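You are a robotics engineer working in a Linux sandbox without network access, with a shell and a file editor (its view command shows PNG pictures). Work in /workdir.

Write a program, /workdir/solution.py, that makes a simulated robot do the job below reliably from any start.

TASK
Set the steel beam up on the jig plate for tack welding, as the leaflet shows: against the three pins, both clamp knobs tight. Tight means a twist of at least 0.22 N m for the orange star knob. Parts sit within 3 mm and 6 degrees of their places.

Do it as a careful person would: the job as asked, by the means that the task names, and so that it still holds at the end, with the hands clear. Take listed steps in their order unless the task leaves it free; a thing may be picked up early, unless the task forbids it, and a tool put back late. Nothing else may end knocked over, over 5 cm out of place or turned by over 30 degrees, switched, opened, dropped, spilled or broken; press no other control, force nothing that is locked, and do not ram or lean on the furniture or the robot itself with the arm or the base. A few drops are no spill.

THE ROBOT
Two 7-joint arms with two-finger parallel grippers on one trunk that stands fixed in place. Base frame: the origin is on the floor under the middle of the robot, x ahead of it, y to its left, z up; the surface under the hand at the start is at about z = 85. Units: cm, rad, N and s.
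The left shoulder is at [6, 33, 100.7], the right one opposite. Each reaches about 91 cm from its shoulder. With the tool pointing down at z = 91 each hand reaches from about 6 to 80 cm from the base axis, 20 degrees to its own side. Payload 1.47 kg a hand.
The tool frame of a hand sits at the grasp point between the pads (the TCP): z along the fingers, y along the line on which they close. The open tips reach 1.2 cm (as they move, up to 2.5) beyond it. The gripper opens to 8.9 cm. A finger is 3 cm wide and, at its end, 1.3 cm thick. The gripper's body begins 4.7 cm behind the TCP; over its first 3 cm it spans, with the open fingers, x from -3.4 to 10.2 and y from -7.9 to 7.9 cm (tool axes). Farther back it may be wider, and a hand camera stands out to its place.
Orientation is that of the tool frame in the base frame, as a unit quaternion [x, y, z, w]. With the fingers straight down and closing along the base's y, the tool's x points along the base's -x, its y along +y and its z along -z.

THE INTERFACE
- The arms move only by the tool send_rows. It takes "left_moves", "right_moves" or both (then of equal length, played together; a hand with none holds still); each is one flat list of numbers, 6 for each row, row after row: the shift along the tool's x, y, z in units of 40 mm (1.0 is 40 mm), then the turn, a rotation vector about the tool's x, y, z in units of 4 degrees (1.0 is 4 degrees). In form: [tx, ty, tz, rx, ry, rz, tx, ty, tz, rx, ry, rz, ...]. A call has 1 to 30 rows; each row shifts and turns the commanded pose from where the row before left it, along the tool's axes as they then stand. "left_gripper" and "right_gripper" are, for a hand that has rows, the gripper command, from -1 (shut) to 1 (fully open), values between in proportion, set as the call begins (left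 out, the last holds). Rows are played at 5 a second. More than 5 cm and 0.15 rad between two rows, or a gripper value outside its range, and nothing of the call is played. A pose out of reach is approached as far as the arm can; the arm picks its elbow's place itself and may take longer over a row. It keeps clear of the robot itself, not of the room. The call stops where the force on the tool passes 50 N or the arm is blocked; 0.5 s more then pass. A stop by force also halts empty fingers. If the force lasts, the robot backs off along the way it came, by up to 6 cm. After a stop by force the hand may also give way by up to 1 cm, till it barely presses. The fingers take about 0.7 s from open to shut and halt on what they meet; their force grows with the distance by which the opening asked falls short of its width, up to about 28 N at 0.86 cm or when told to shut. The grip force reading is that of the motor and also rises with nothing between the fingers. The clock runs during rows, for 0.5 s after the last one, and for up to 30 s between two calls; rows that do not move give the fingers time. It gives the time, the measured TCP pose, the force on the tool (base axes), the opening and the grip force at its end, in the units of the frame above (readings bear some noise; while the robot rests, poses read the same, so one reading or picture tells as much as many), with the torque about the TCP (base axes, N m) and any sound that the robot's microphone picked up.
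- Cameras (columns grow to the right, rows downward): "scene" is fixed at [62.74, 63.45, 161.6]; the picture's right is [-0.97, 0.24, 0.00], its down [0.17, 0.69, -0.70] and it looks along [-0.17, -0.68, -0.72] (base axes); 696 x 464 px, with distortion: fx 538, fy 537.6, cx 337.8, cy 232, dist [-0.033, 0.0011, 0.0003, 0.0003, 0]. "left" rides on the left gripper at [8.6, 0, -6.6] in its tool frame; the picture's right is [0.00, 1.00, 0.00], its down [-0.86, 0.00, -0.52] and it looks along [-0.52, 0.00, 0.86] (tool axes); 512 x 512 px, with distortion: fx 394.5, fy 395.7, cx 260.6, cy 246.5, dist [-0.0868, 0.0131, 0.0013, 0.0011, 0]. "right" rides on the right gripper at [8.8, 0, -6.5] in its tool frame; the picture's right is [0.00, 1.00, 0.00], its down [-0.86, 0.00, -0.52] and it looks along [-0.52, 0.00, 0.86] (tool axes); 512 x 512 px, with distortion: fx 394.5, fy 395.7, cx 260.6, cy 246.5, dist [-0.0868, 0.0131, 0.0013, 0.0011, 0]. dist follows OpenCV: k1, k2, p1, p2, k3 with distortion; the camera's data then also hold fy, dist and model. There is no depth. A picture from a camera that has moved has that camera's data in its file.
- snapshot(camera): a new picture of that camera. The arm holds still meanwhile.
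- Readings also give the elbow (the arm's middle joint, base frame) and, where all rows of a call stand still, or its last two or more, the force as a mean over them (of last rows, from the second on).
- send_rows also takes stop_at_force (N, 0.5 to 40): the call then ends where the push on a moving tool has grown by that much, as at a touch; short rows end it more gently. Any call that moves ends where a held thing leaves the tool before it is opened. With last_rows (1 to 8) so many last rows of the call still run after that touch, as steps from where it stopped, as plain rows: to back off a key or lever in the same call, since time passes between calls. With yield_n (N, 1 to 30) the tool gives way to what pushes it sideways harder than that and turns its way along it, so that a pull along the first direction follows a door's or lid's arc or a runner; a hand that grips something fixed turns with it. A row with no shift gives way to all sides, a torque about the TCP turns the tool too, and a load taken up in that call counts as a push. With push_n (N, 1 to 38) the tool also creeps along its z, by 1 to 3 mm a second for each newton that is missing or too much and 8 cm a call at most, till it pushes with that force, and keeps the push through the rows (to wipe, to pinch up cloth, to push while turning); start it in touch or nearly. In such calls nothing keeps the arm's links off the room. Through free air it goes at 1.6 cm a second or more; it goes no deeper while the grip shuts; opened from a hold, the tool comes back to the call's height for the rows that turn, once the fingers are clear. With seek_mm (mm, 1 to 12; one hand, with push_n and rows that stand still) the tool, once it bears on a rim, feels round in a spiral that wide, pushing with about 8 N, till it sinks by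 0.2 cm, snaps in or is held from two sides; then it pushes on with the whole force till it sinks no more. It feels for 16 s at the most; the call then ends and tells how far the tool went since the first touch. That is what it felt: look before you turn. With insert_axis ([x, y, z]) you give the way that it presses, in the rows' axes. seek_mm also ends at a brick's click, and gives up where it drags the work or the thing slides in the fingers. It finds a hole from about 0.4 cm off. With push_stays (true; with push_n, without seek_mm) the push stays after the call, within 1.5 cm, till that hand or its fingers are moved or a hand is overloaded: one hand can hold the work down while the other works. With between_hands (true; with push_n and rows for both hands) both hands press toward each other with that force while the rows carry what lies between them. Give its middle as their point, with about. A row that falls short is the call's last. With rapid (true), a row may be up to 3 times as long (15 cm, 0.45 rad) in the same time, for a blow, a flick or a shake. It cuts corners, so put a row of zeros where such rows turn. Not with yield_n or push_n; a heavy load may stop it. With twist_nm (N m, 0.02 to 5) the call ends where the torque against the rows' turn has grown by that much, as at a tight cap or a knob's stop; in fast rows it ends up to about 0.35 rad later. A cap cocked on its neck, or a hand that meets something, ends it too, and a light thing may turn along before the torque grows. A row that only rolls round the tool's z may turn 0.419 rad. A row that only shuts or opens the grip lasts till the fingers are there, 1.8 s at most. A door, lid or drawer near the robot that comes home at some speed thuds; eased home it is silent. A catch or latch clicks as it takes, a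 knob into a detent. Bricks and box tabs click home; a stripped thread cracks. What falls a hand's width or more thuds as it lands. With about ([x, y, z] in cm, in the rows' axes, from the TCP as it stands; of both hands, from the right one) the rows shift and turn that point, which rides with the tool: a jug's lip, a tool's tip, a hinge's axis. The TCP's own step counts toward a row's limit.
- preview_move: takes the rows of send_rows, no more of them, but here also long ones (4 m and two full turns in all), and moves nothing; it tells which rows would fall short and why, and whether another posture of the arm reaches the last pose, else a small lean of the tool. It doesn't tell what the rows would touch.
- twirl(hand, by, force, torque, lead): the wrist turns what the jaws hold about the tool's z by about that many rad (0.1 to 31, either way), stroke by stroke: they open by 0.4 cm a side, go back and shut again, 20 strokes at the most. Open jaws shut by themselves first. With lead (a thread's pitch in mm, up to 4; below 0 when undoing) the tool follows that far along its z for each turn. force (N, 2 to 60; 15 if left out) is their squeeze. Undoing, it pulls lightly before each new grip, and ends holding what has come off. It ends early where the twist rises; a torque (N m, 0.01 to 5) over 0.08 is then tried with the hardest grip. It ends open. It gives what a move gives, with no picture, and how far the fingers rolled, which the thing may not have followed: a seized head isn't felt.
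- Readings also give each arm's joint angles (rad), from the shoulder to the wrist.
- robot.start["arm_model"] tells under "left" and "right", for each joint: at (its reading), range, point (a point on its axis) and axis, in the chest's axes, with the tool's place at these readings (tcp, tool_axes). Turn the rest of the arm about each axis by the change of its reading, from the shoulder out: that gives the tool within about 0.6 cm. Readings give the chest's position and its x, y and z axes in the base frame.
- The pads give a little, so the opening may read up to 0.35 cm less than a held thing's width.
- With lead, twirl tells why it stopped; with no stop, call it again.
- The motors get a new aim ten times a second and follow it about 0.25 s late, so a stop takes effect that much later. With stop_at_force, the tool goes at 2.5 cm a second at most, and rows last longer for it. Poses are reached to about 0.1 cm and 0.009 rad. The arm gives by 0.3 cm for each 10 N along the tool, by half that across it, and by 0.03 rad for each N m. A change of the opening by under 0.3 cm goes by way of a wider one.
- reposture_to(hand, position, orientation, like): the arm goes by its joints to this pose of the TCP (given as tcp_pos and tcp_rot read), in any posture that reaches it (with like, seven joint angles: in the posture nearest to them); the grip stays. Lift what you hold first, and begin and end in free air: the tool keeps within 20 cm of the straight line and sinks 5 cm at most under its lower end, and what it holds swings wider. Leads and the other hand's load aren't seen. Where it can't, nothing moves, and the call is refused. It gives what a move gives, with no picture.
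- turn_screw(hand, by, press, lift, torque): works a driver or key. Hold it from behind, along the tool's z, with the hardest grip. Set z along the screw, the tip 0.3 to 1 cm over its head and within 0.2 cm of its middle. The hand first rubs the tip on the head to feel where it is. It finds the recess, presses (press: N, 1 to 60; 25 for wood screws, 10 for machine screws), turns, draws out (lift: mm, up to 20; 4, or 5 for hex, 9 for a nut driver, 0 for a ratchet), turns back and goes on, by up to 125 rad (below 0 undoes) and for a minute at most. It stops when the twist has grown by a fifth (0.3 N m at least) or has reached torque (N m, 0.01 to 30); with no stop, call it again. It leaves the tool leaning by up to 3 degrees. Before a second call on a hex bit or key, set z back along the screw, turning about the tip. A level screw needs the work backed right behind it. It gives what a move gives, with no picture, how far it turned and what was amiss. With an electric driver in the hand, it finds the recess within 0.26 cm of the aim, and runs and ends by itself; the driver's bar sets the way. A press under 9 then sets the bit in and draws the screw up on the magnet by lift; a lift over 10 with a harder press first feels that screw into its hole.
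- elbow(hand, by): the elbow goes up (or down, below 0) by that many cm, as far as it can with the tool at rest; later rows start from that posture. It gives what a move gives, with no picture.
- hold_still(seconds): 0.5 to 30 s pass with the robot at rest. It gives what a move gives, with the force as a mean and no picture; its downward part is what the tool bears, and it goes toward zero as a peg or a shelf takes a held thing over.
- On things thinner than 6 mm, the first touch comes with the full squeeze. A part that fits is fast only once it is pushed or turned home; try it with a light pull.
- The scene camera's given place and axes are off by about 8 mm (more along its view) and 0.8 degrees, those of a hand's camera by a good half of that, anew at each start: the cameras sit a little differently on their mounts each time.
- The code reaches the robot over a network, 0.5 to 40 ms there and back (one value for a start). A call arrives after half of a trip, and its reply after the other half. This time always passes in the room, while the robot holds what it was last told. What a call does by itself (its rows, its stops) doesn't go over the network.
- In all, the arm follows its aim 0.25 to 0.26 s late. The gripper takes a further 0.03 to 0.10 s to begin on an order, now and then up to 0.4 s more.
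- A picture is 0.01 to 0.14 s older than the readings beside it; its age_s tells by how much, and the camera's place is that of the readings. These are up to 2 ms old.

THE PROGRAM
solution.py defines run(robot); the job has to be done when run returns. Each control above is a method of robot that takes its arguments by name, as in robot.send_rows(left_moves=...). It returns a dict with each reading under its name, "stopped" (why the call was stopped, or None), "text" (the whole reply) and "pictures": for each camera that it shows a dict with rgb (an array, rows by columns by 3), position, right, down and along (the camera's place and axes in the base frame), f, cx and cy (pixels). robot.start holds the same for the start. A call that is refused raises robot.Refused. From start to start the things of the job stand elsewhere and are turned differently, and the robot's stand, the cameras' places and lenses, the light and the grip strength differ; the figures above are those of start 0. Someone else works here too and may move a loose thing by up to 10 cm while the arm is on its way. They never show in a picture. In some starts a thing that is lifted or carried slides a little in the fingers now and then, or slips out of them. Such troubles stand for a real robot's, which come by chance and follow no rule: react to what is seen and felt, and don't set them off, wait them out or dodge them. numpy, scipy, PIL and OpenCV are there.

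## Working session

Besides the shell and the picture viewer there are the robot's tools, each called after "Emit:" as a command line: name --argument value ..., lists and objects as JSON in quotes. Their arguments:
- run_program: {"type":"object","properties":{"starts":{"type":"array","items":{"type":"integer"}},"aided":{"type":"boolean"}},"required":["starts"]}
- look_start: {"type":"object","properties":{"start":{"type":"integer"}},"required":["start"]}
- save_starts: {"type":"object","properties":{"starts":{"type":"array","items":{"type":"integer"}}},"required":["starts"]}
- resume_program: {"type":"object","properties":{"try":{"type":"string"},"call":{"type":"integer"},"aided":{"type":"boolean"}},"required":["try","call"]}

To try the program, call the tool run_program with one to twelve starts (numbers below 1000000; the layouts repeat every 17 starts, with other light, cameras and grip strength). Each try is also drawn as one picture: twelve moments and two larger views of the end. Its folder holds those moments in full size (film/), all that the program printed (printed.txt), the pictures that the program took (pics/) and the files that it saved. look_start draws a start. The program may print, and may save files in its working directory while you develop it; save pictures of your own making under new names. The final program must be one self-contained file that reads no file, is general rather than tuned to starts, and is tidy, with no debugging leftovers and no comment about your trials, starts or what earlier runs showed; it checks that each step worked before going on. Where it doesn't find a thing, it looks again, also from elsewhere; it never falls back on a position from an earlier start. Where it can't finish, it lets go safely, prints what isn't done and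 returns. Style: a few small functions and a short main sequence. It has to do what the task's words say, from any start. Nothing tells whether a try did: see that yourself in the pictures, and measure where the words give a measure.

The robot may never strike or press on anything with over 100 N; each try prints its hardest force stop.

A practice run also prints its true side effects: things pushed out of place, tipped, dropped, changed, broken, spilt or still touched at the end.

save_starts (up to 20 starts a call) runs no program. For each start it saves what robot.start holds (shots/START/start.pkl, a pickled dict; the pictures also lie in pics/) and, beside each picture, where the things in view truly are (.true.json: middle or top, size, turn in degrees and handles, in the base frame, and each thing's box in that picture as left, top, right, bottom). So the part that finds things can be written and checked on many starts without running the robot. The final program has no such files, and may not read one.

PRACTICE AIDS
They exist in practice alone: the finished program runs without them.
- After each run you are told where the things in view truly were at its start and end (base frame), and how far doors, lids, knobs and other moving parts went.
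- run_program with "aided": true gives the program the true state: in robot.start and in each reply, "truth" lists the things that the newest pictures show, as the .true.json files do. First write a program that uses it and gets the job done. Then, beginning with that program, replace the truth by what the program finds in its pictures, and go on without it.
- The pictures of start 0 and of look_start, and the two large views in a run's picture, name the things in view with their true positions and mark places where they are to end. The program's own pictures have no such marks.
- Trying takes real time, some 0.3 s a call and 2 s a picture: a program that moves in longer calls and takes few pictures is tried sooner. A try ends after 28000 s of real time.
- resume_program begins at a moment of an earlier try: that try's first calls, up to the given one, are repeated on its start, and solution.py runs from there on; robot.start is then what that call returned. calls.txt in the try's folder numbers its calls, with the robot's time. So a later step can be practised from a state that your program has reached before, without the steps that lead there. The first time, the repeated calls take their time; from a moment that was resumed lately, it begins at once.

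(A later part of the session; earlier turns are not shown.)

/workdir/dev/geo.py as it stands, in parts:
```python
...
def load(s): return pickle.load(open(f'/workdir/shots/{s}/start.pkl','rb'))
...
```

```bash
cd /workdir; cat dev/src/b_shapes.py; cat dev/src/c_vision.py
```

```text
# ---------------------------------------------------------------- the things, by their shapes

def edge_points(loops, spacing=0.3):
    """Points along closed outlines, and the direction of the outline at each."""
    points, tangents = [], []
    for loop in loops:
        sides = [loop] if len(loop) == 2 else zip(loop, np.roll(loop, -1, axis=0))
        for a, b in sides:
            count = max(1, round(norm(b - a) / spacing))
            points += [a + (b - a) * (i + 0.5) / count for i in range(count)]
            tangents += [unit(b - a)] * count
    return np.array(points), np.array(tangents)


def prism(outline, through):
    """The edges of an outline drawn out along a vector."""
    outline = np.array(outline, float)
    return [outline, outline + through] + [np.array([p, p + through]) for p in outline]


class Shape:
    """Convex solids, visible edges and round sides (radius, bottom, top) of a kind of thing."""

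    def __init__(self, name, solids, edges, rounds=(), folds=1, spacing=0.3):
        self.name, self.rounds, self.folds = name, rounds, folds
        self.corners = np.vstack(solids)
        self.solids = np.array([faces(s) for s in solids])
        self.points, self.tangents = edge_points(edges, spacing)
        self.foot, self.top = self.corners[:, 2].min(), self.corners[:, 2].max()
        self.centre = (self.corners.min(0) + self.corners.max(0)) / 2

    def outline(self, eye):
        """Edge points and their directions, with the round sides as they look from the eye."""
        points, tangents = [self.points], [self.tangents]
        for radius, z0, z1 in self.rounds:
            spread = np.arccos(min(1.0, radius / (norm(eye[:2]) + 1e-9)))
            for a in np.arctan2(eye[1], eye[0]) + np.array([-spread, spread]):
                side = grid([radius * np.cos(a)], [radius * np.sin(a)], np.arange(z0 + 0.15, z1, 0.25))
                points.append(side)
                tangents.append(np.tile(UP, (len(side), 1)))
        return np.vstack(points), np.vstack(tangents)


PIN_HOLES = [(-5, 7.5), (5, 7.5), (-10, 2.5)]
POST_HOLES = [(-5, -7.5), (5, -7.5)]
STUDS = [(-5, -2.5), (5, -2.5)]
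STUD_TOP = 3.6
HALF_BEAM = 8.68
NOTCH = 7.35


def plate_shape():
    rings = [circle(r, 0, *at) for at in PIN_HOLES + POST_HOLES for r in (0.91, 1.65)]
    studs = [barrel(r, 0, top, *at) for at in STUDS for r, top in ((0.42, STUD_TOP), (0.75, 0.5))]
    rim = rectangle((-12.5, 12.5), (-10, 10), 0)
    return Shape("jig plate", [grid((-12.5, 12.5), (-10, 10), (-2, 0))] + studs, rings + [rim], spacing=1.0)


def board_shape():
    return Shape("parts board", [grid((-16, 16), (-14.5, 14.5), (-2, 0))],
                 [rectangle((-16, 16), (-14.5, 14.5), 0)], folds=2, spacing=0.6)


def turned_shape(name, rounds):
    rims = [circle(r, z) for r, z0, z1 in rounds for z in (z0, z1)]
    return Shape(name, [barrel(*r) for r in rounds], rims, rounds, folds=0)


def flange_shape(name, half_width, slot_at):
    xs, ys = (-HALF_BEAM, HALF_BEAM), (-half_width, half_width)
    slots = [rectangle((x - 1.28, x + 1.28), (-0.39, 0.39), z) for x in (-slot_at, slot_at) for z in (0, 0.6)]
    return Shape(name, [grid(xs, ys, (0, 0.6))], prism(rectangle(xs, ys, 0), 0.6 * UP) + slots, folds=2)


def web_shape():
    half = [(2.3, 0), (2.3, -0.5), (4.7, -0.5), (4.7, 0), (HALF_BEAM, 0), (HALF_BEAM, 4.5), (7.75, 4.5),
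            (7.7, 2.3), (7.0, 2.3), (6.95, 4.5), (3.4, 4.5), (3.4, 4.95), (1.0, 4.95), (1.0, 4.5)]
    outline = [(x, -0.3, z) for x, z in half + [(-x, z) for x, z in half[::-1]]]
    blocks = [((-HALF_BEAM, HALF_BEAM), (0, 2.3)), ((-6.95, 6.95), (2.3, 4.5))]
    for s in (-1, 1):
        blocks += [((7.7 * s, HALF_BEAM * s), (2.3, 4.5)), ((s, 3.4 * s), (4.5, 4.95)), ((2.3 * s, 4.7 * s), (-0.5, 0))]
    return Shape("web", [grid(xs, (-0.3, 0.3), zs) for xs, zs in blocks], prism(outline, [0, 0.6, 0]), folds=2)


def gusset_shape():
    half = [(0.35, 2.3), (0.35, 0), (2.7, 0), (2.7, 0.3), (1.3, 4.4)]
    outline = np.array([(-0.3, y, z) for y, z in half + [(-y, z) for y, z in half[::-1]]])
    return Shape("gusset", [np.vstack([outline, outline + [0.6, 0, 0]])], prism(outline, [0.6, 0, 0]),
                 folds=2, spacing=0.2)


def strap_shape():
    outline = [(-1.08, y, z) for y, z in [(-6.2, 0), (3.35, 0), (3.35, -1.4), (4.25, -1.4), (4.25, 1), (-6.2, 1)]]
    holes = [circle(0.48, z, 0, y, 16) for y in (0, -5) for z in (0, 1)]
    solids = [grid((-1.08, 1.08), (-6.2, 4.25), (0, 1)), grid((-1.08, 1.08), (3.35, 4.25), (-1.4, 0))]
    return Shape("clamp strap", solids, prism(outline, [2.16, 0, 0]) + holes)


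def knob_shape():
    a = np.radians(np.arange(0, 360, 7.5))
    off = (a + np.pi / 6) % (np.pi / 3) - np.pi / 6
    radius = 1.08 * np.cos(off) + np.sqrt(0.64 ** 2 - (1.08 * np.sin(off)) ** 2)
    star = np.c_[radius * np.cos(a), radius * np.sin(a), 0 * a]
    rims = [star * 0.91 + 2.6 * UP, star + 2.45 * UP, star + 1.3 * UP, circle(1.0, 0)]
    solids = [barrel(1.0, 0, 1.3), np.vstack([circle(1.7, z, sides=6) for z in (1.3, 2.6)])]
    return Shape("star knob", solids, rims, [(1.0, 0, 1.3)], folds=6)


PLATE, BOARD = plate_shape(), board_shape()
PIN = turned_shape("locating pin", [(0.78, -1.4, 0), (1.23, 0, 3.0)])
POST = turned_shape("heel post", [(0.78, -1.4, 0), (1.15, 0, 2.0), (0.38, 2.0, 2.7)])
WIDE, NARROW = flange_shape("wide flange", 2.8, 3.5), flange_shape("narrow flange", 1.39, 2.2)
WEB, GUSSET, STRAP, KNOB = web_shape(), gusset_shape(), strap_shape(), knob_shape()


@dataclass(eq=False)
class Thing:
    shape: Shape
    pose: np.ndarray
    fitted: bool = False

    @property
    def solids(self):
        return self.shape.solids @ inv(self.pose)

    @property
    def corners(self):
        return carry(self.pose, self.shape.corners)

    @property
    def centre(self):
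        return carry(self.pose, self.shape.centre)


def tip_depth(opening):
    """How far the fingertips reach beyond the TCP."""
    return np.sqrt(5.9 ** 2 - (opening / 2 - 0.8) ** 2) - 3.48


def finger_blocks(opening):
    """Pads and linkages in the tool frame, each as its eight corners."""
    inner, tip = opening / 2, tip_depth(opening)
    blocks = []
    for side in (-1, 1):
        pad = grid((-1.55, 1.55), (inner, inner + 1.35), (tip - 4.3, tip))
        link = np.vstack([rectangle((-1.7, 1.7), (inner + 0.1, inner + 1.7), tip - 3.6),
                          rectangle((-1.7, 1.7), (min(inner + 0.6, 2.0), max(inner + 3.6, 5.6)), tip - 7.2)])
        blocks += [pad * [1, side, 1], link * [1, side, 1]]
    return blocks


# ---------------------------------------------------------------- seeing

class View:
    """One picture: where it was taken from, its colour gradients, and the fingers that show in it."""

    def __init__(self, picture, mount=None, tool=None, opening=0.0):
        axes = np.array([picture["right"], picture["down"], picture["along"]], float).T
        self.stated = shift(*picture["position"])
        self.stated[:3, :3] = Rotation.from_matrix(axes).as_matrix()
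        self.mount = np.eye(4) if mount is None else mount
        self.focus = np.array([picture["f"], picture.get("fy", picture["f"])])
        self.middle = np.array([picture["cx"], picture["cy"]])
        self.dist = picture.get("dist", np.zeros(5))
        self.colour = cv2.GaussianBlur(np.asarray(picture["rgb"], np.float32), (0, 0), 0.8)
        self.size = np.array(self.colour.shape[1::-1])
        self.slopes = [cv2.Sobel(self.colour, cv2.CV_32F, 1 - i, i, scale=1 / 8) for i in (0, 1)]
        gx, gy = self.slopes
        power = (gx * gx + gy * gy).sum(2)
        self.faint = float(np.clip(2.5 * np.sqrt(np.percentile(power, 40)), 3.0, 7.0))
        doubled = np.dstack([(gx * gx - gy * gy).sum(2), 2 * (gx * gy).sum(2)])
        self.edges = doubled / (power + (2 * self.faint) ** 2)[..., None]
        self.tool = tool
        self.fingers = np.zeros((0, 12, 4))
        if tool is not None:
            self.fingers = np.array([faces(b) for b in finger_blocks(opening)]) @ inv(tool) - [0, 0, 0, 0.12]

    @property
    def camera(self):
        return self.stated @ self.mount

    def project(self, points, camera=None):
        local = carry(inv(self.camera if camera is None else camera), points)
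        x, y = np.moveaxis((local[..., :2] / local[..., 2:].clip(0.1)).clip(-1.3, 1.3), -1, 0)
        k1, k2, p1, p2, k3 = self.dist
        r2 = x * x + y * y
        bend = 1 + r2 * (k1 + r2 * (k2 + r2 * k3))
        u = x * bend + 2 * p1 * x * y + p2 * (r2 + 2 * x * x)
        v = y * bend + p1 * (r2 + 2 * y * y) + 2 * p2 * x * y
        return np.stack([u, v], -1) * self.focus + self.middle

    def shows(self, points, solids=()):
        pixels = self.project(points)
        seen = ((pixels > 4) & (pixels < self.size - 5)).all(-1)
        blockers = np.concatenate([self.fingers, *solids])
        if seen.any() and len(blockers):
            seen[seen] = ~hidden(points[seen], self.camera[:3, 3], blockers)
        return seen

    def trace(self, thing, others):
        """The thing's visible edge points (in its own frame), their pixels and their normals in the picture."""
        points, tangents = thing.shape.outline(carry(inv(thing.pose), self.camera[:3, 3]))
        solids = [thing.solids] + [t.solids for t in others if t is not thing]
        seen = self.shows(carry(thing.pose, points), solids)
        points, tangents = points[seen], tangents[seen]
        pixels = self.project(carry(thing.pose, points))
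        along = unit(self.project(carry(thing.pose, points + 0.02 * tangents)) - pixels)
        return points, pixels, along[:, ::-1] * [1, -1]

    def nearest_edges(self, pixels, normals, reach):
        """How far along each normal the likeliest edge lies, and how clear it is (0 to 1)."""
        steps = np.arange(-reach - 0.5, reach + 0.6, 0.25)
        spots = pixels[:, None] + normals[:, None] * steps[:, None]
        gx, gy = (sample(g, spots, cv2.INTER_CUBIC) for g in self.slopes)
        nx, ny = normals.T[:, :, None, None]
        across, along = norm(gx * nx + gy * ny, axis=2), norm(gx * ny - gy * nx, axis=2)
        peak = (across >= np.roll(across, 1, 1)) & (across >= np.roll(across, -1, 1)) & (across > 1.7 * along)
        peak[:, [0, -1]] = False
        clear = peak * across ** 2 / (across ** 2 + self.faint ** 2)
        best = (clear * across ** 0.3 * np.exp(-0.5 * (steps / reach) ** 2)).argmax(1)
        return steps[best], clear[np.arange(len(best)), best]

    def best_offset(self, pixels, normals, reach):
        """The shift in the picture that lays an outline best on the edges there."""
        offsets = grid(*[np.arange(-reach, reach + 1, 1.5)] * 2)
        nx, ny = normals.T
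        found = sample(self.edges, pixels + offsets[:, None])
        score = (found * np.c_[nx * nx - ny * ny, 2 * nx * ny]).sum(2).mean(1)
        return offsets[np.argmax(score - 0.02 * norm(offsets, axis=1) / reach)]


def sample(image, pixels, method=cv2.INTER_LINEAR):
    return cv2.remap(image, np.asarray(pixels, np.float32), None, method)


RESTING = np.array([1, 1, 0, 0, 0, 0.2])
LOOSE = np.array([1, 1, 0.5, 0.2, 0.2, 0.2])
MOUNT = np.array([0.5, 0.5, 0.5, 0.01, 0.01, 0.01])
FIXED = np.zeros(6)


def align(things, views, others, spread, frame=None, mount_spread=FIXED, capture=0, reaches=(4, 3, 2, 2)):
    """Moves things, as one body, and perhaps the camera's mount till their edges lie on those in the views.

    spread says how far the body may be off, along and about the axes of frame (level, if none is given).
    """
    frame = shift(*things[0].centre) if frame is None else frame
    poses, mount = [t.pose for t in things], views[0].mount.copy()
    scale = np.r_[spread, mount_spread]
    free = np.flatnonzero(scale)

    def settle(x):
        step = np.zeros(12)
        step[free] = x * scale[free]
        for thing, pose in zip(things, poses):
            thing.pose = frame @ twist(step[:6]) @ inv(frame) @ pose
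        if mount_spread.any():
            views[0].mount[:] = mount @ twist(step[6:])

    def misfit(x):
        settle(x)
        return np.concatenate([((v.project(carry(t.pose, points)) - found) * normals).sum(1)
                               for v, t, points, found, normals, _ in matches])

    x = np.zeros(len(free))
    for number, reach in enumerate(reaches):
        matches = match_edges(things, views, others, reach, capture if number == 0 else 0)
        if not matches:
            break
        clear = np.concatenate([m[-1] for m in matches])
        first = misfit(x)
        slopes = np.array([misfit(x + 1e-3 * e) - first for e in np.eye(len(x))]).T / 1e-3
        change, weight = np.zeros(len(x)), 0.3 * clear
        for width in (2.0, 1.0, 0.5, 0.3, 0.3):
            normal = slopes.T * weight
            change = -np.linalg.solve(normal @ slopes + np.eye(len(x)), normal @ first + x)
            weight = 0.3 * clear / (1 + ((first + slopes @ change) / (width * reach)) ** 2)
        x = x + change
        settle(x)


def match_edges(things, views, others, reach, capture):
    """For each thing in each view: edge points, where they were found, their normals and how clear they are."""
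    matches = []
    for view in views:
        traces = [(t, *view.trace(t, others)) for t in things]
        traces = [t for t in traces if len(t[1]) >= 8]
        offset = np.zeros(2)
        if capture and traces:
            offset = view.best_offset(*(np.vstack([t[i] for t in traces]) for i in (2, 3)), capture)
        for thing, points, pixels, normals in traces:
            distance, clear = view.nearest_edges(pixels + offset, normals, reach)
            matches.append((view, thing, points, pixels + offset + normals * distance[:, None], normals, clear))
    return matches


def agreement(thing, views, others):
    """The share of the thing's visible edges that the views show where they should be."""
    clear = [m[-1] for m in match_edges([thing], views, others, 1.0, 0)]
    return float(np.concatenate(clear).sum() / (sum(map(len, clear)) + 6)) if clear else 0.0


class EdgeMap:
    """The level edges that several views show over a square of the bench, at any height."""

    CELL = 0.125

    def __init__(self, views, centre, half):
        self.views, self.layers = views, {}
        self.cells = fft.next_fast_len(int(2 * half / self.CELL))
        steps = (np.arange(self.cells) - self.cells // 2) * self.CELL
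        self.places = np.stack(np.meshgrid(centre[0] + steps, centre[1] + steps), -1)
        self.seen = [self.visible(v, centre[2]) for v in views]

    def visible(self, view, z):
        coarse = self.places[4::8, 4::8]
        seen = view.shows(np.c_[coarse.reshape(-1, 2), np.full(coarse[..., 0].size, z)])
        return cv2.resize(seen.reshape(coarse.shape[:2]).astype(np.float32), (self.cells,) * 2)

    def layer(self, z):
        """The edges at a height, as complex numbers that turn twice as fast as the edge's normal."""
        z = round(z, 1)
        if z not in self.layers:
            total = 0
            for view, seen in zip(self.views, self.seen):
                pixels = view.project(np.dstack([self.places, np.full((self.cells,) * 2, z)]))
                found = sample(view.edges, pixels).view(np.complex64)[..., 0]
                normal = np.exp(0.5j * np.angle(found))
                dy, dx = np.gradient(pixels[..., 0] + 1j * pixels[..., 1])
                level = (normal.conj() * dx).real + 1j * (normal.conj() * dy).real
                total = total + seen * abs(found) * np.exp(2j * np.angle(level))
            self.layers[z] = (total / (sum(self.seen) + 0.3)).astype(np.complex64)
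        return self.layers[z]

    def search(self, shape, rest, allowed=None, count=1):
        """The likeliest poses of a shape that lies as rest does, but anywhere and turned any way."""
        points, normals = seen_from_above(shape, rest)
        heights = points[:, 2].round(1)
        spectra = {z: fft.fft2(self.layer(z)) for z in np.unique(heights)}
        upright = rest[2, 2] > 0.99
        span = 360 / (shape.folds or 360) if upright else 360
        yaws = np.arange(0, span, np.clip(12 / norm(points[:, :2], axis=1).max(), 1.5, 10))
        best, best_yaw = np.full((self.cells,) * 2, -1.0), np.zeros((self.cells,) * 2)
        for yaw in yaws:
            cells = np.rint(carry(turn(z=yaw), points)[:, :2] / self.CELL).astype(int) % self.cells
            total = 0
            for z, spectrum in spectra.items():
                stencil = np.zeros((self.cells,) * 2, np.complex64)
                here = heights == z
                np.add.at(stencil, (cells[here, 1], cells[here, 0]), np.exp(2j * (normals[here] + np.radians(yaw))))
                total = total + spectrum * fft.fft2(stencil).conj()
            score = fft.ifft2(total).real / len(points)
            best_yaw[score > best] = yaw
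            best = np.maximum(best, score)
        if allowed is not None:
            best[~allowed(self.places)] = -1
        found = []
        for _ in range(count):
            at = np.unravel_index(best.argmax(), best.shape)
            found.append((float(best[at]), shift(*self.places[at]) @ turn(z=best_yaw[at]) @ rest))
            best[norm(self.places - self.places[at], axis=2) < 1.5] = -1
        return found


def seen_from_above(shape, rest):
    """The highest level edges of a resting shape, and the direction of their normals."""
    points, tangents = carry(rest, shape.points), shape.tangents @ rest[:3, :3].T
    level = abs(tangents[:, 2]) < 0.2
    keep = level & (points[:, 2] > points[level, 2].max() - 0.75)
    keep &= ~hidden(points, carry(rest, shape.centre) + 1000 * UP, shape.solids @ inv(rest) - [0, 0, 0, 0.05])| (
        points[:, 2] > points[level, 2].max() - 0.05)
    return points[keep], np.arctan2(tangents[keep, 0], -tangents[keep, 1])
```

```bash
cd /workdir; cat dev/xlib.py; cat dev/t1.py; cat dev/geo.py
```

```text
import numpy as np, cv2, pickle, json, time
from scipy.spatial.transform import Rotation as Rot
LOG=[]
def down(yaw):
    """tool pointing down, tool x along base angle yaw (deg)"""
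    a=np.radians(yaw); x=np.array([np.cos(a),np.sin(a),0]); z=np.array([0,0,-1.]); return np.array([x,np.cross(z,x),z]).T
CAM_P=np.array([8.7,0,-6.55]); CAM_R=np.array([[0,1,0],[-.856,0,-.517],[-.517,0,.856]]).T
def look_pose(cam_pos, along, downv):
    along=np.array(along,float); along/=np.linalg.norm(along); d=np.array(downv,float); d-=along*(d@along); d/=np.linalg.norm(d)
    Rc=np.array([np.cross(d,along),d,along]).T
    R=Rot.from_matrix(Rc@CAM_R.T).as_matrix()
    return np.array(cam_pos)-R@CAM_P, R
class Arm:
    def __init__(s,robot,h):
        s.r=robot; s.h=h; s.last=robot.start; s.sync()
    def meas(s):
        return np.array(s.last[s.h+'_tcp_pos']), Rot.from_quat(s.last[s.h+'_tcp_rot']).as_matrix()
    def sync(s): s.p,s.R=s.meas()
    def rows(s,p,R,step=4.0,ang=0.13,n=None):
        rv=Rot.from_matrix(s.R.T@R).as_rotvec()
        if n is None: n=max(1,int(np.ceil(max(np.linalg.norm(p-s.p)/step,np.linalg.norm(rv)/ang))))
        out=[]; Rk=s.R; d=(p-s.p)/n; dR=Rot.from_rotvec(rv/n).as_matrix()
        for i in range(n):
            out.append(list(Rk.T@d/4)+list(rv/n/np.radians(4))); Rk=Rk@dR
        return out
    def send(s,rows,grip=None,**kw):
        a={s.h+'_moves':[float(x) for r in rows for x in r]}
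        if grip is not None: a[s.h+'_gripper']=float(grip)
        s.last=s.r.send_rows(**a,**kw); return s.last
    def go(s,p,R=None,grip=None,step=4.0,ang=0.13,pad=0,**kw):
        p=np.array(p,float); R=s.R if R is None else R
        rows=s.rows(p,R,step,ang)+[[0]*6]*pad
        for i in range(0,len(rows),30):
            r=s.send(rows[i:i+30],grip,**kw)
            if r['stopped']: break
        mp,mR=s.meas()
        e=mp-p; er=Rot.from_matrix(R.T@mR).as_rotvec()
        print(s.h,'t',r['time_s'],'go',np.round(p,2),'err',np.round(e,2),np.round(er,3),'F',r[s.h+'_force'],'w',r[s.h+'_gripper_width'],'stop',r['stopped'],'pics',list(r.get('pictures',{})))
        if r['stopped'] or np.linalg.norm(e)>0.5 or np.linalg.norm(er)>0.05: print(r['text'][:600]); s.sync()
        else: s.p,s.R=p,R
        return r
    def snap(s,name,cam=None):
        r=s.r.snapshot(camera=cam or s.h)
        d=dict(r['pictures'][cam or s.h]); d['tcp']=s.meas(); d['truth']=r.get('truth')
        pickle.dump(d,open(name+'.pkl','wb')); return d
def truth(r):
    t=r['truth']
    return t['things'] if isinstance(t,dict) and 'things' in t else t
import pickle,json,time,sys
exec(''.join(open(f'src/{f}').read() for f in ['a_geometry.py','b_shapes.py','c_vision.py']))
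np.set_printoptions(precision=2,suppress=True,linewidth=200)
def tool(d,h):
    T=shift(*d[h+'_tcp_pos']); T[:3,:3]=Rotation.from_quat(d[h+'_tcp_rot']).as_matrix(); return T
for s in range(17):
    d=pickle.load(open(f'../shots/{s}/start.pkl','rb')); t=json.load(open(f'../shots/{s}/pics/000_scene.true.json'))['things']
    out=[]; t0=time.time()
    for c in ('scene','left','right'):
        v=View(d['pictures'][c],None,None if c=='scene' else tool(d,c),8.9)
        m=EdgeMap([v],(62,5,87),45)
        for sh,n in ((PLATE,'jig plate'),(BOARD,'jig parts board')):
            if (c,sh) in (('left',BOARD),('right',PLATE)): continue
            tr=[x for x in t if x['name']==n][0]
            r=m.search(sh,shift(z=87),count=1); sc,T=r[0]
            out.append('%s %s %.2f d=%.1f a=%.0f'%(c[0],n[4:9],sc,norm(T[:2,3]-tr['centre'][:2]),(heading(T)-tr['yaw']+90)%(360/sh.folds)-90))
    print(s,' | '.join(out),'%.1fs'%(time.time()-t0),v.faint)
import numpy as np, cv2, pickle, json
from scipy.spatial.transform import Rotation as Rot
class Cam:
    def __init__(s,d):
        s.p=np.array(d['position'],float); s.R=np.array([d['right'],d['down'],d['along']],float).T
        s.K=np.array([[d['f'],0,d['cx']],[0,d.get('fy',d['f']),d['cy']],[0,0,1]]); s.D=np.array(d.get('dist',[0]*5),float)
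        s.rgb=d.get('rgb')
    def proj(s,P):
        P=np.atleast_2d(P); q=(P-s.p)@s.R
        return cv2.projectPoints(q.reshape(-1,1,3),np.zeros(3),np.zeros(3),s.K,s.D)[0].reshape(-1,2)
    def ray(s,uv):
        n=cv2.undistortPoints(np.array(uv,float).reshape(-1,1,2),s.K,s.D).reshape(-1,2)
        return np.c_[n,np.ones(len(n))]@s.R.T
    def onz(s,uv,z):
        r=s.ray(uv); return s.p+r*((z-s.p[2])/r[:,2:3])
def tri(cams,uvs):
    A=np.zeros((3,3));b=np.zeros(3)
    for c,uv in zip(cams,uvs):
        r=c.ray(uv)[0]; r/=np.linalg.norm(r); M=np.eye(3)-np.outer(r,r); A+=M; b+=M@c.p
    return np.linalg.solve(A,b)
def load(s): return pickle.load(open(f'/workdir/shots/{s}/start.pkl','rb'))
def B(p,c):
    a=np.radians(-135); R=np.array([[np.cos(a),np.sin(a),0],[-np.sin(a),np.cos(a),0],[0,0,1]])
    return R@(np.array(p)-[c[0],c[1],0])
def adj(c,d):
    import copy
    c=copy.copy(c); U,_,Vt=np.linalg.svd(c.R); R=U@Vt; c.p=c.p+R@d[:3]; c.R=R@Rot.from_rotvec(d[3:6]).as_matrix(); return c
def rect(c,o,ex,ey,xr,yr,ppc=50,grid=1,gamma=1):
    xs=np.arange(xr[0],xr[1],1/ppc); ys=np.arange(yr[1],yr[0],-1/ppc); X,Y=np.meshgrid(xs,ys)
    P=np.array(o)+X[...,None]*ex+Y[...,None]*ey
    q=(P-c.p)@c.R; x=q[...,0]/q[...,2]; y=q[...,1]/q[...,2]; r=x*x+y*y; k1,k2,p1,p2,_=c.D; f=1+k1*r+k2*r*r
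    u=c.K[0,0]*(x*f+2*p1*x*y+p2*(r+2*x*x))+c.K[0,2]; v=c.K[1,1]*(y*f+p1*(r+2*y*y)+2*p2*x*y)+c.K[1,2]
    im=cv2.remap(np.ascontiguousarray(c.rgb[...,::-1]),u.astype(np.float32),v.astype(np.float32),cv2.INTER_CUBIC)
    im=(255*(im/255.)**gamma).astype(np.uint8)
    if grid:
        for gx in np.arange(np.ceil(xr[0]),xr[1],grid):
            for gy in np.arange(np.ceil(yr[0]),yr[1],grid):
                cv2.drawMarker(im,(int(round((gx-xr[0])*ppc)),int(round((yr[1]-gy)*ppc))),(0,0,255),cv2.MARKER_CROSS,5)
            cv2.putText(im,'%g'%gx,(int((gx-xr[0])*ppc)-5,12),0,.4,(0,160,0))
        for gy in np.arange(np.ceil(yr[0]),yr[1],grid): cv2.putText(im,'%g'%gy,(0,int((yr[1]-gy)*ppc)+4),0,.4,(0,160,0))
    return im
def stack(ims,axis=0):
    m=max(i.shape[1-axis] for i in ims)
    return np.concatenate([np.pad(i,[(0,4 if axis==0 else m-i.shape[0]),(0,4 if axis==1 else m-i.shape[1]),(0,0)]) for i in ims],axis)
```

```bash
cd /workdir; ls start0/pics runs/004_start15 runs/004_start15/pics pics; python -c "
import json
t=json.load(open('shots/13/pics/000_scene.true.json'))
print(t.keys())
for x in t['things']: print(x)
"
```

```text
pics:
a.png
b.png
sheet0.png
sheet1.png
sheet2.png

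runs/004_start15:
calls.txt
film
film.png
pics
printed.txt
solution.py
v0.pkl
v1.pkl
v10.pkl
v11.pkl
v12.pkl
v13.pkl
v14.pkl
v15.pkl
v16.pkl
v17.pkl
v18.pkl
v19.pkl
v2.pkl
v3.pkl
v4.pkl
v5.pkl
v6.pkl
v7.pkl
v8.pkl
v9.pkl

runs/004_start15/pics:
000_left.json
000_left.png
000_right.json
000_right.png
000_scene.json
000_scene.png
004_left.json
004_left.png
008_left.json
008_left.png
011_left.json
011_left.png
014_left.json
014_left.png
018_left.json
018_left.png
021_left.json
021_left.png
024_left.json
024_left.png
028_left.json
028_left.png
031_left.json
031_left.png
034_left.json
034_left.png
037_left.json
037_left.png
041_left.json
041_left.png
044_left.json
044_left.png
047_left.json
047_left.png
051_left.json
051_left.png
054_left.json
054_left.png
057_left.json
057_left.png
060_left.json
060_left.png
064_left.json
064_left.png
067_left.json
067_left.png

start0/pics:
000_left.json
000_left.png
000_right.json
000_right.png
000_scene.json
000_scene.png
dict_keys(['time_s', 'things'])
{'name': 'jig plate', 'centre': [66.5, 31.9, 87.8], 'size': [25.0, 20.0, 5.6], 'yaw': 132.0, 'tilt': 0, 'foot_top_z': [85.0, 90.6], 'box': [154, 257, 349, 422]}
{'name': 'black locating pin', 'centre': [48.8, 22.6, 87.8], 'size': [2.5, 2.5, 4.4], 'yaw': -135.0, 'tilt': 0, 'foot_top_z': [85.6, 90.0], 'box': [343, 258, 357, 279]}
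{'name': 'black locating pin', 'centre': [44.8, 18.7, 87.8], 'size': [2.5, 2.5, 4.4], 'yaw': -135.0, 'tilt': 0, 'foot_top_z': [85.6, 90.0], 'box': [362, 241, 376, 262]}
{'name': 'black locating pin', 'centre': [40.9, 14.7, 87.8], 'size': [2.5, 2.5, 4.4], 'yaw': -135.0, 'tilt': 0, 'foot_top_z': [85.6, 90.0], 'box': [379, 225, 393, 245]}
{'name': 'wide flange', 'centre': [59.4, 2.1, 88.2], 'size': [17.4, 5.6, 0.6], 'yaw': -135.0, 'tilt': 0, 'foot_top_z': [87.9, 88.5], 'box': [244, 174, 322, 229]}
{'name': 'notched web', 'centre': [54.6, 6.9, 88.2], 'size': [17.4, 0.6, 5.5], 'yaw': -135.0, 'tilt': 0, 'foot_top_z': [85.5, 91.0], 'box': [278, 184, 338, 245]}
{'name': 'blued gusset', 'centre': [49.5, -7.1, 87.6], 'size': [5.4, 0.6, 4.4], 'yaw': -45.0, 'tilt': 0, 'foot_top_z': [85.4, 89.8], 'box': [317, 163, 338, 181]}
{'name': 'blued gusset', 'centre': [46.0, -10.6, 87.6], 'size': [5.4, 0.6, 4.4], 'yaw': -45.0, 'tilt': 0, 'foot_top_z': [85.4, 89.8], 'box': [332, 152, 351, 170]}
{'name': 'narrow flange', 'centre': [51.1, 10.4, 88.2], 'size': [17.4, 2.8, 0.6], 'yaw': -135.0, 'tilt': 0, 'foot_top_z': [87.9, 88.5], 'box': [295, 199, 362, 254]}
{'name': 'silver heel post', 'centre': [69.6, 11.9, 87.1], 'size': [2.3, 2.3, 4.2], 'yaw': -85.0, 'tilt': 0, 'foot_top_z': [85.0, 89.2], 'box': [226, 233, 239, 251]}
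{'name': 'gold clamp strap', 'centre': [41.4, 1.0, 88.2], 'size': [2.2, 10.5, 2.4], 'yaw': -135.0, 'tilt': 0, 'foot_top_z': [87.0, 89.4], 'box': [347, 175, 395, 203]}
{'name': 'silver heel post', 'centre': [64.1, 14.4, 87.1], 'size': [2.3, 2.3, 4.2], 'yaw': 147.0, 'tilt': 0, 'foot_top_z': [85.0, 89.2], 'box': [256, 240, 269, 258]}
{'name': 'gold clamp strap', 'centre': [37.9, -2.5, 88.2], 'size': [2.2, 10.5, 2.4], 'yaw': -135.0, 'tilt': 0, 'foot_top_z': [87.0, 89.4], 'box': [361, 164, 407, 190]}
{'name': 'orange star knob', 'centre': [35.9, 9.3, 88.3], 'size': [3.4, 3.4, 2.6], 'yaw': -135.0, 'tilt': 0, 'foot_top_z': [87.0, 89.6], 'box': [395, 205, 414, 223]}
{'name': 'orange star knob', 'centre': [31.1, 4.5, 88.3], 'size': [3.4, 3.4, 2.6], 'yaw': -135.0, 'tilt': 0, 'foot_top_z': [87.0, 89.6], 'box': [414, 189, 431, 205]}
{'name': 'jig parts board', 'centre': [47.7, 5.3, 86.7], 'size': [32.0, 29.0, 3.4], 'yaw': -135.0, 'tilt': 0, 'foot_top_z': [85.0, 88.4], 'box': [236, 152, 444, 300]}
```

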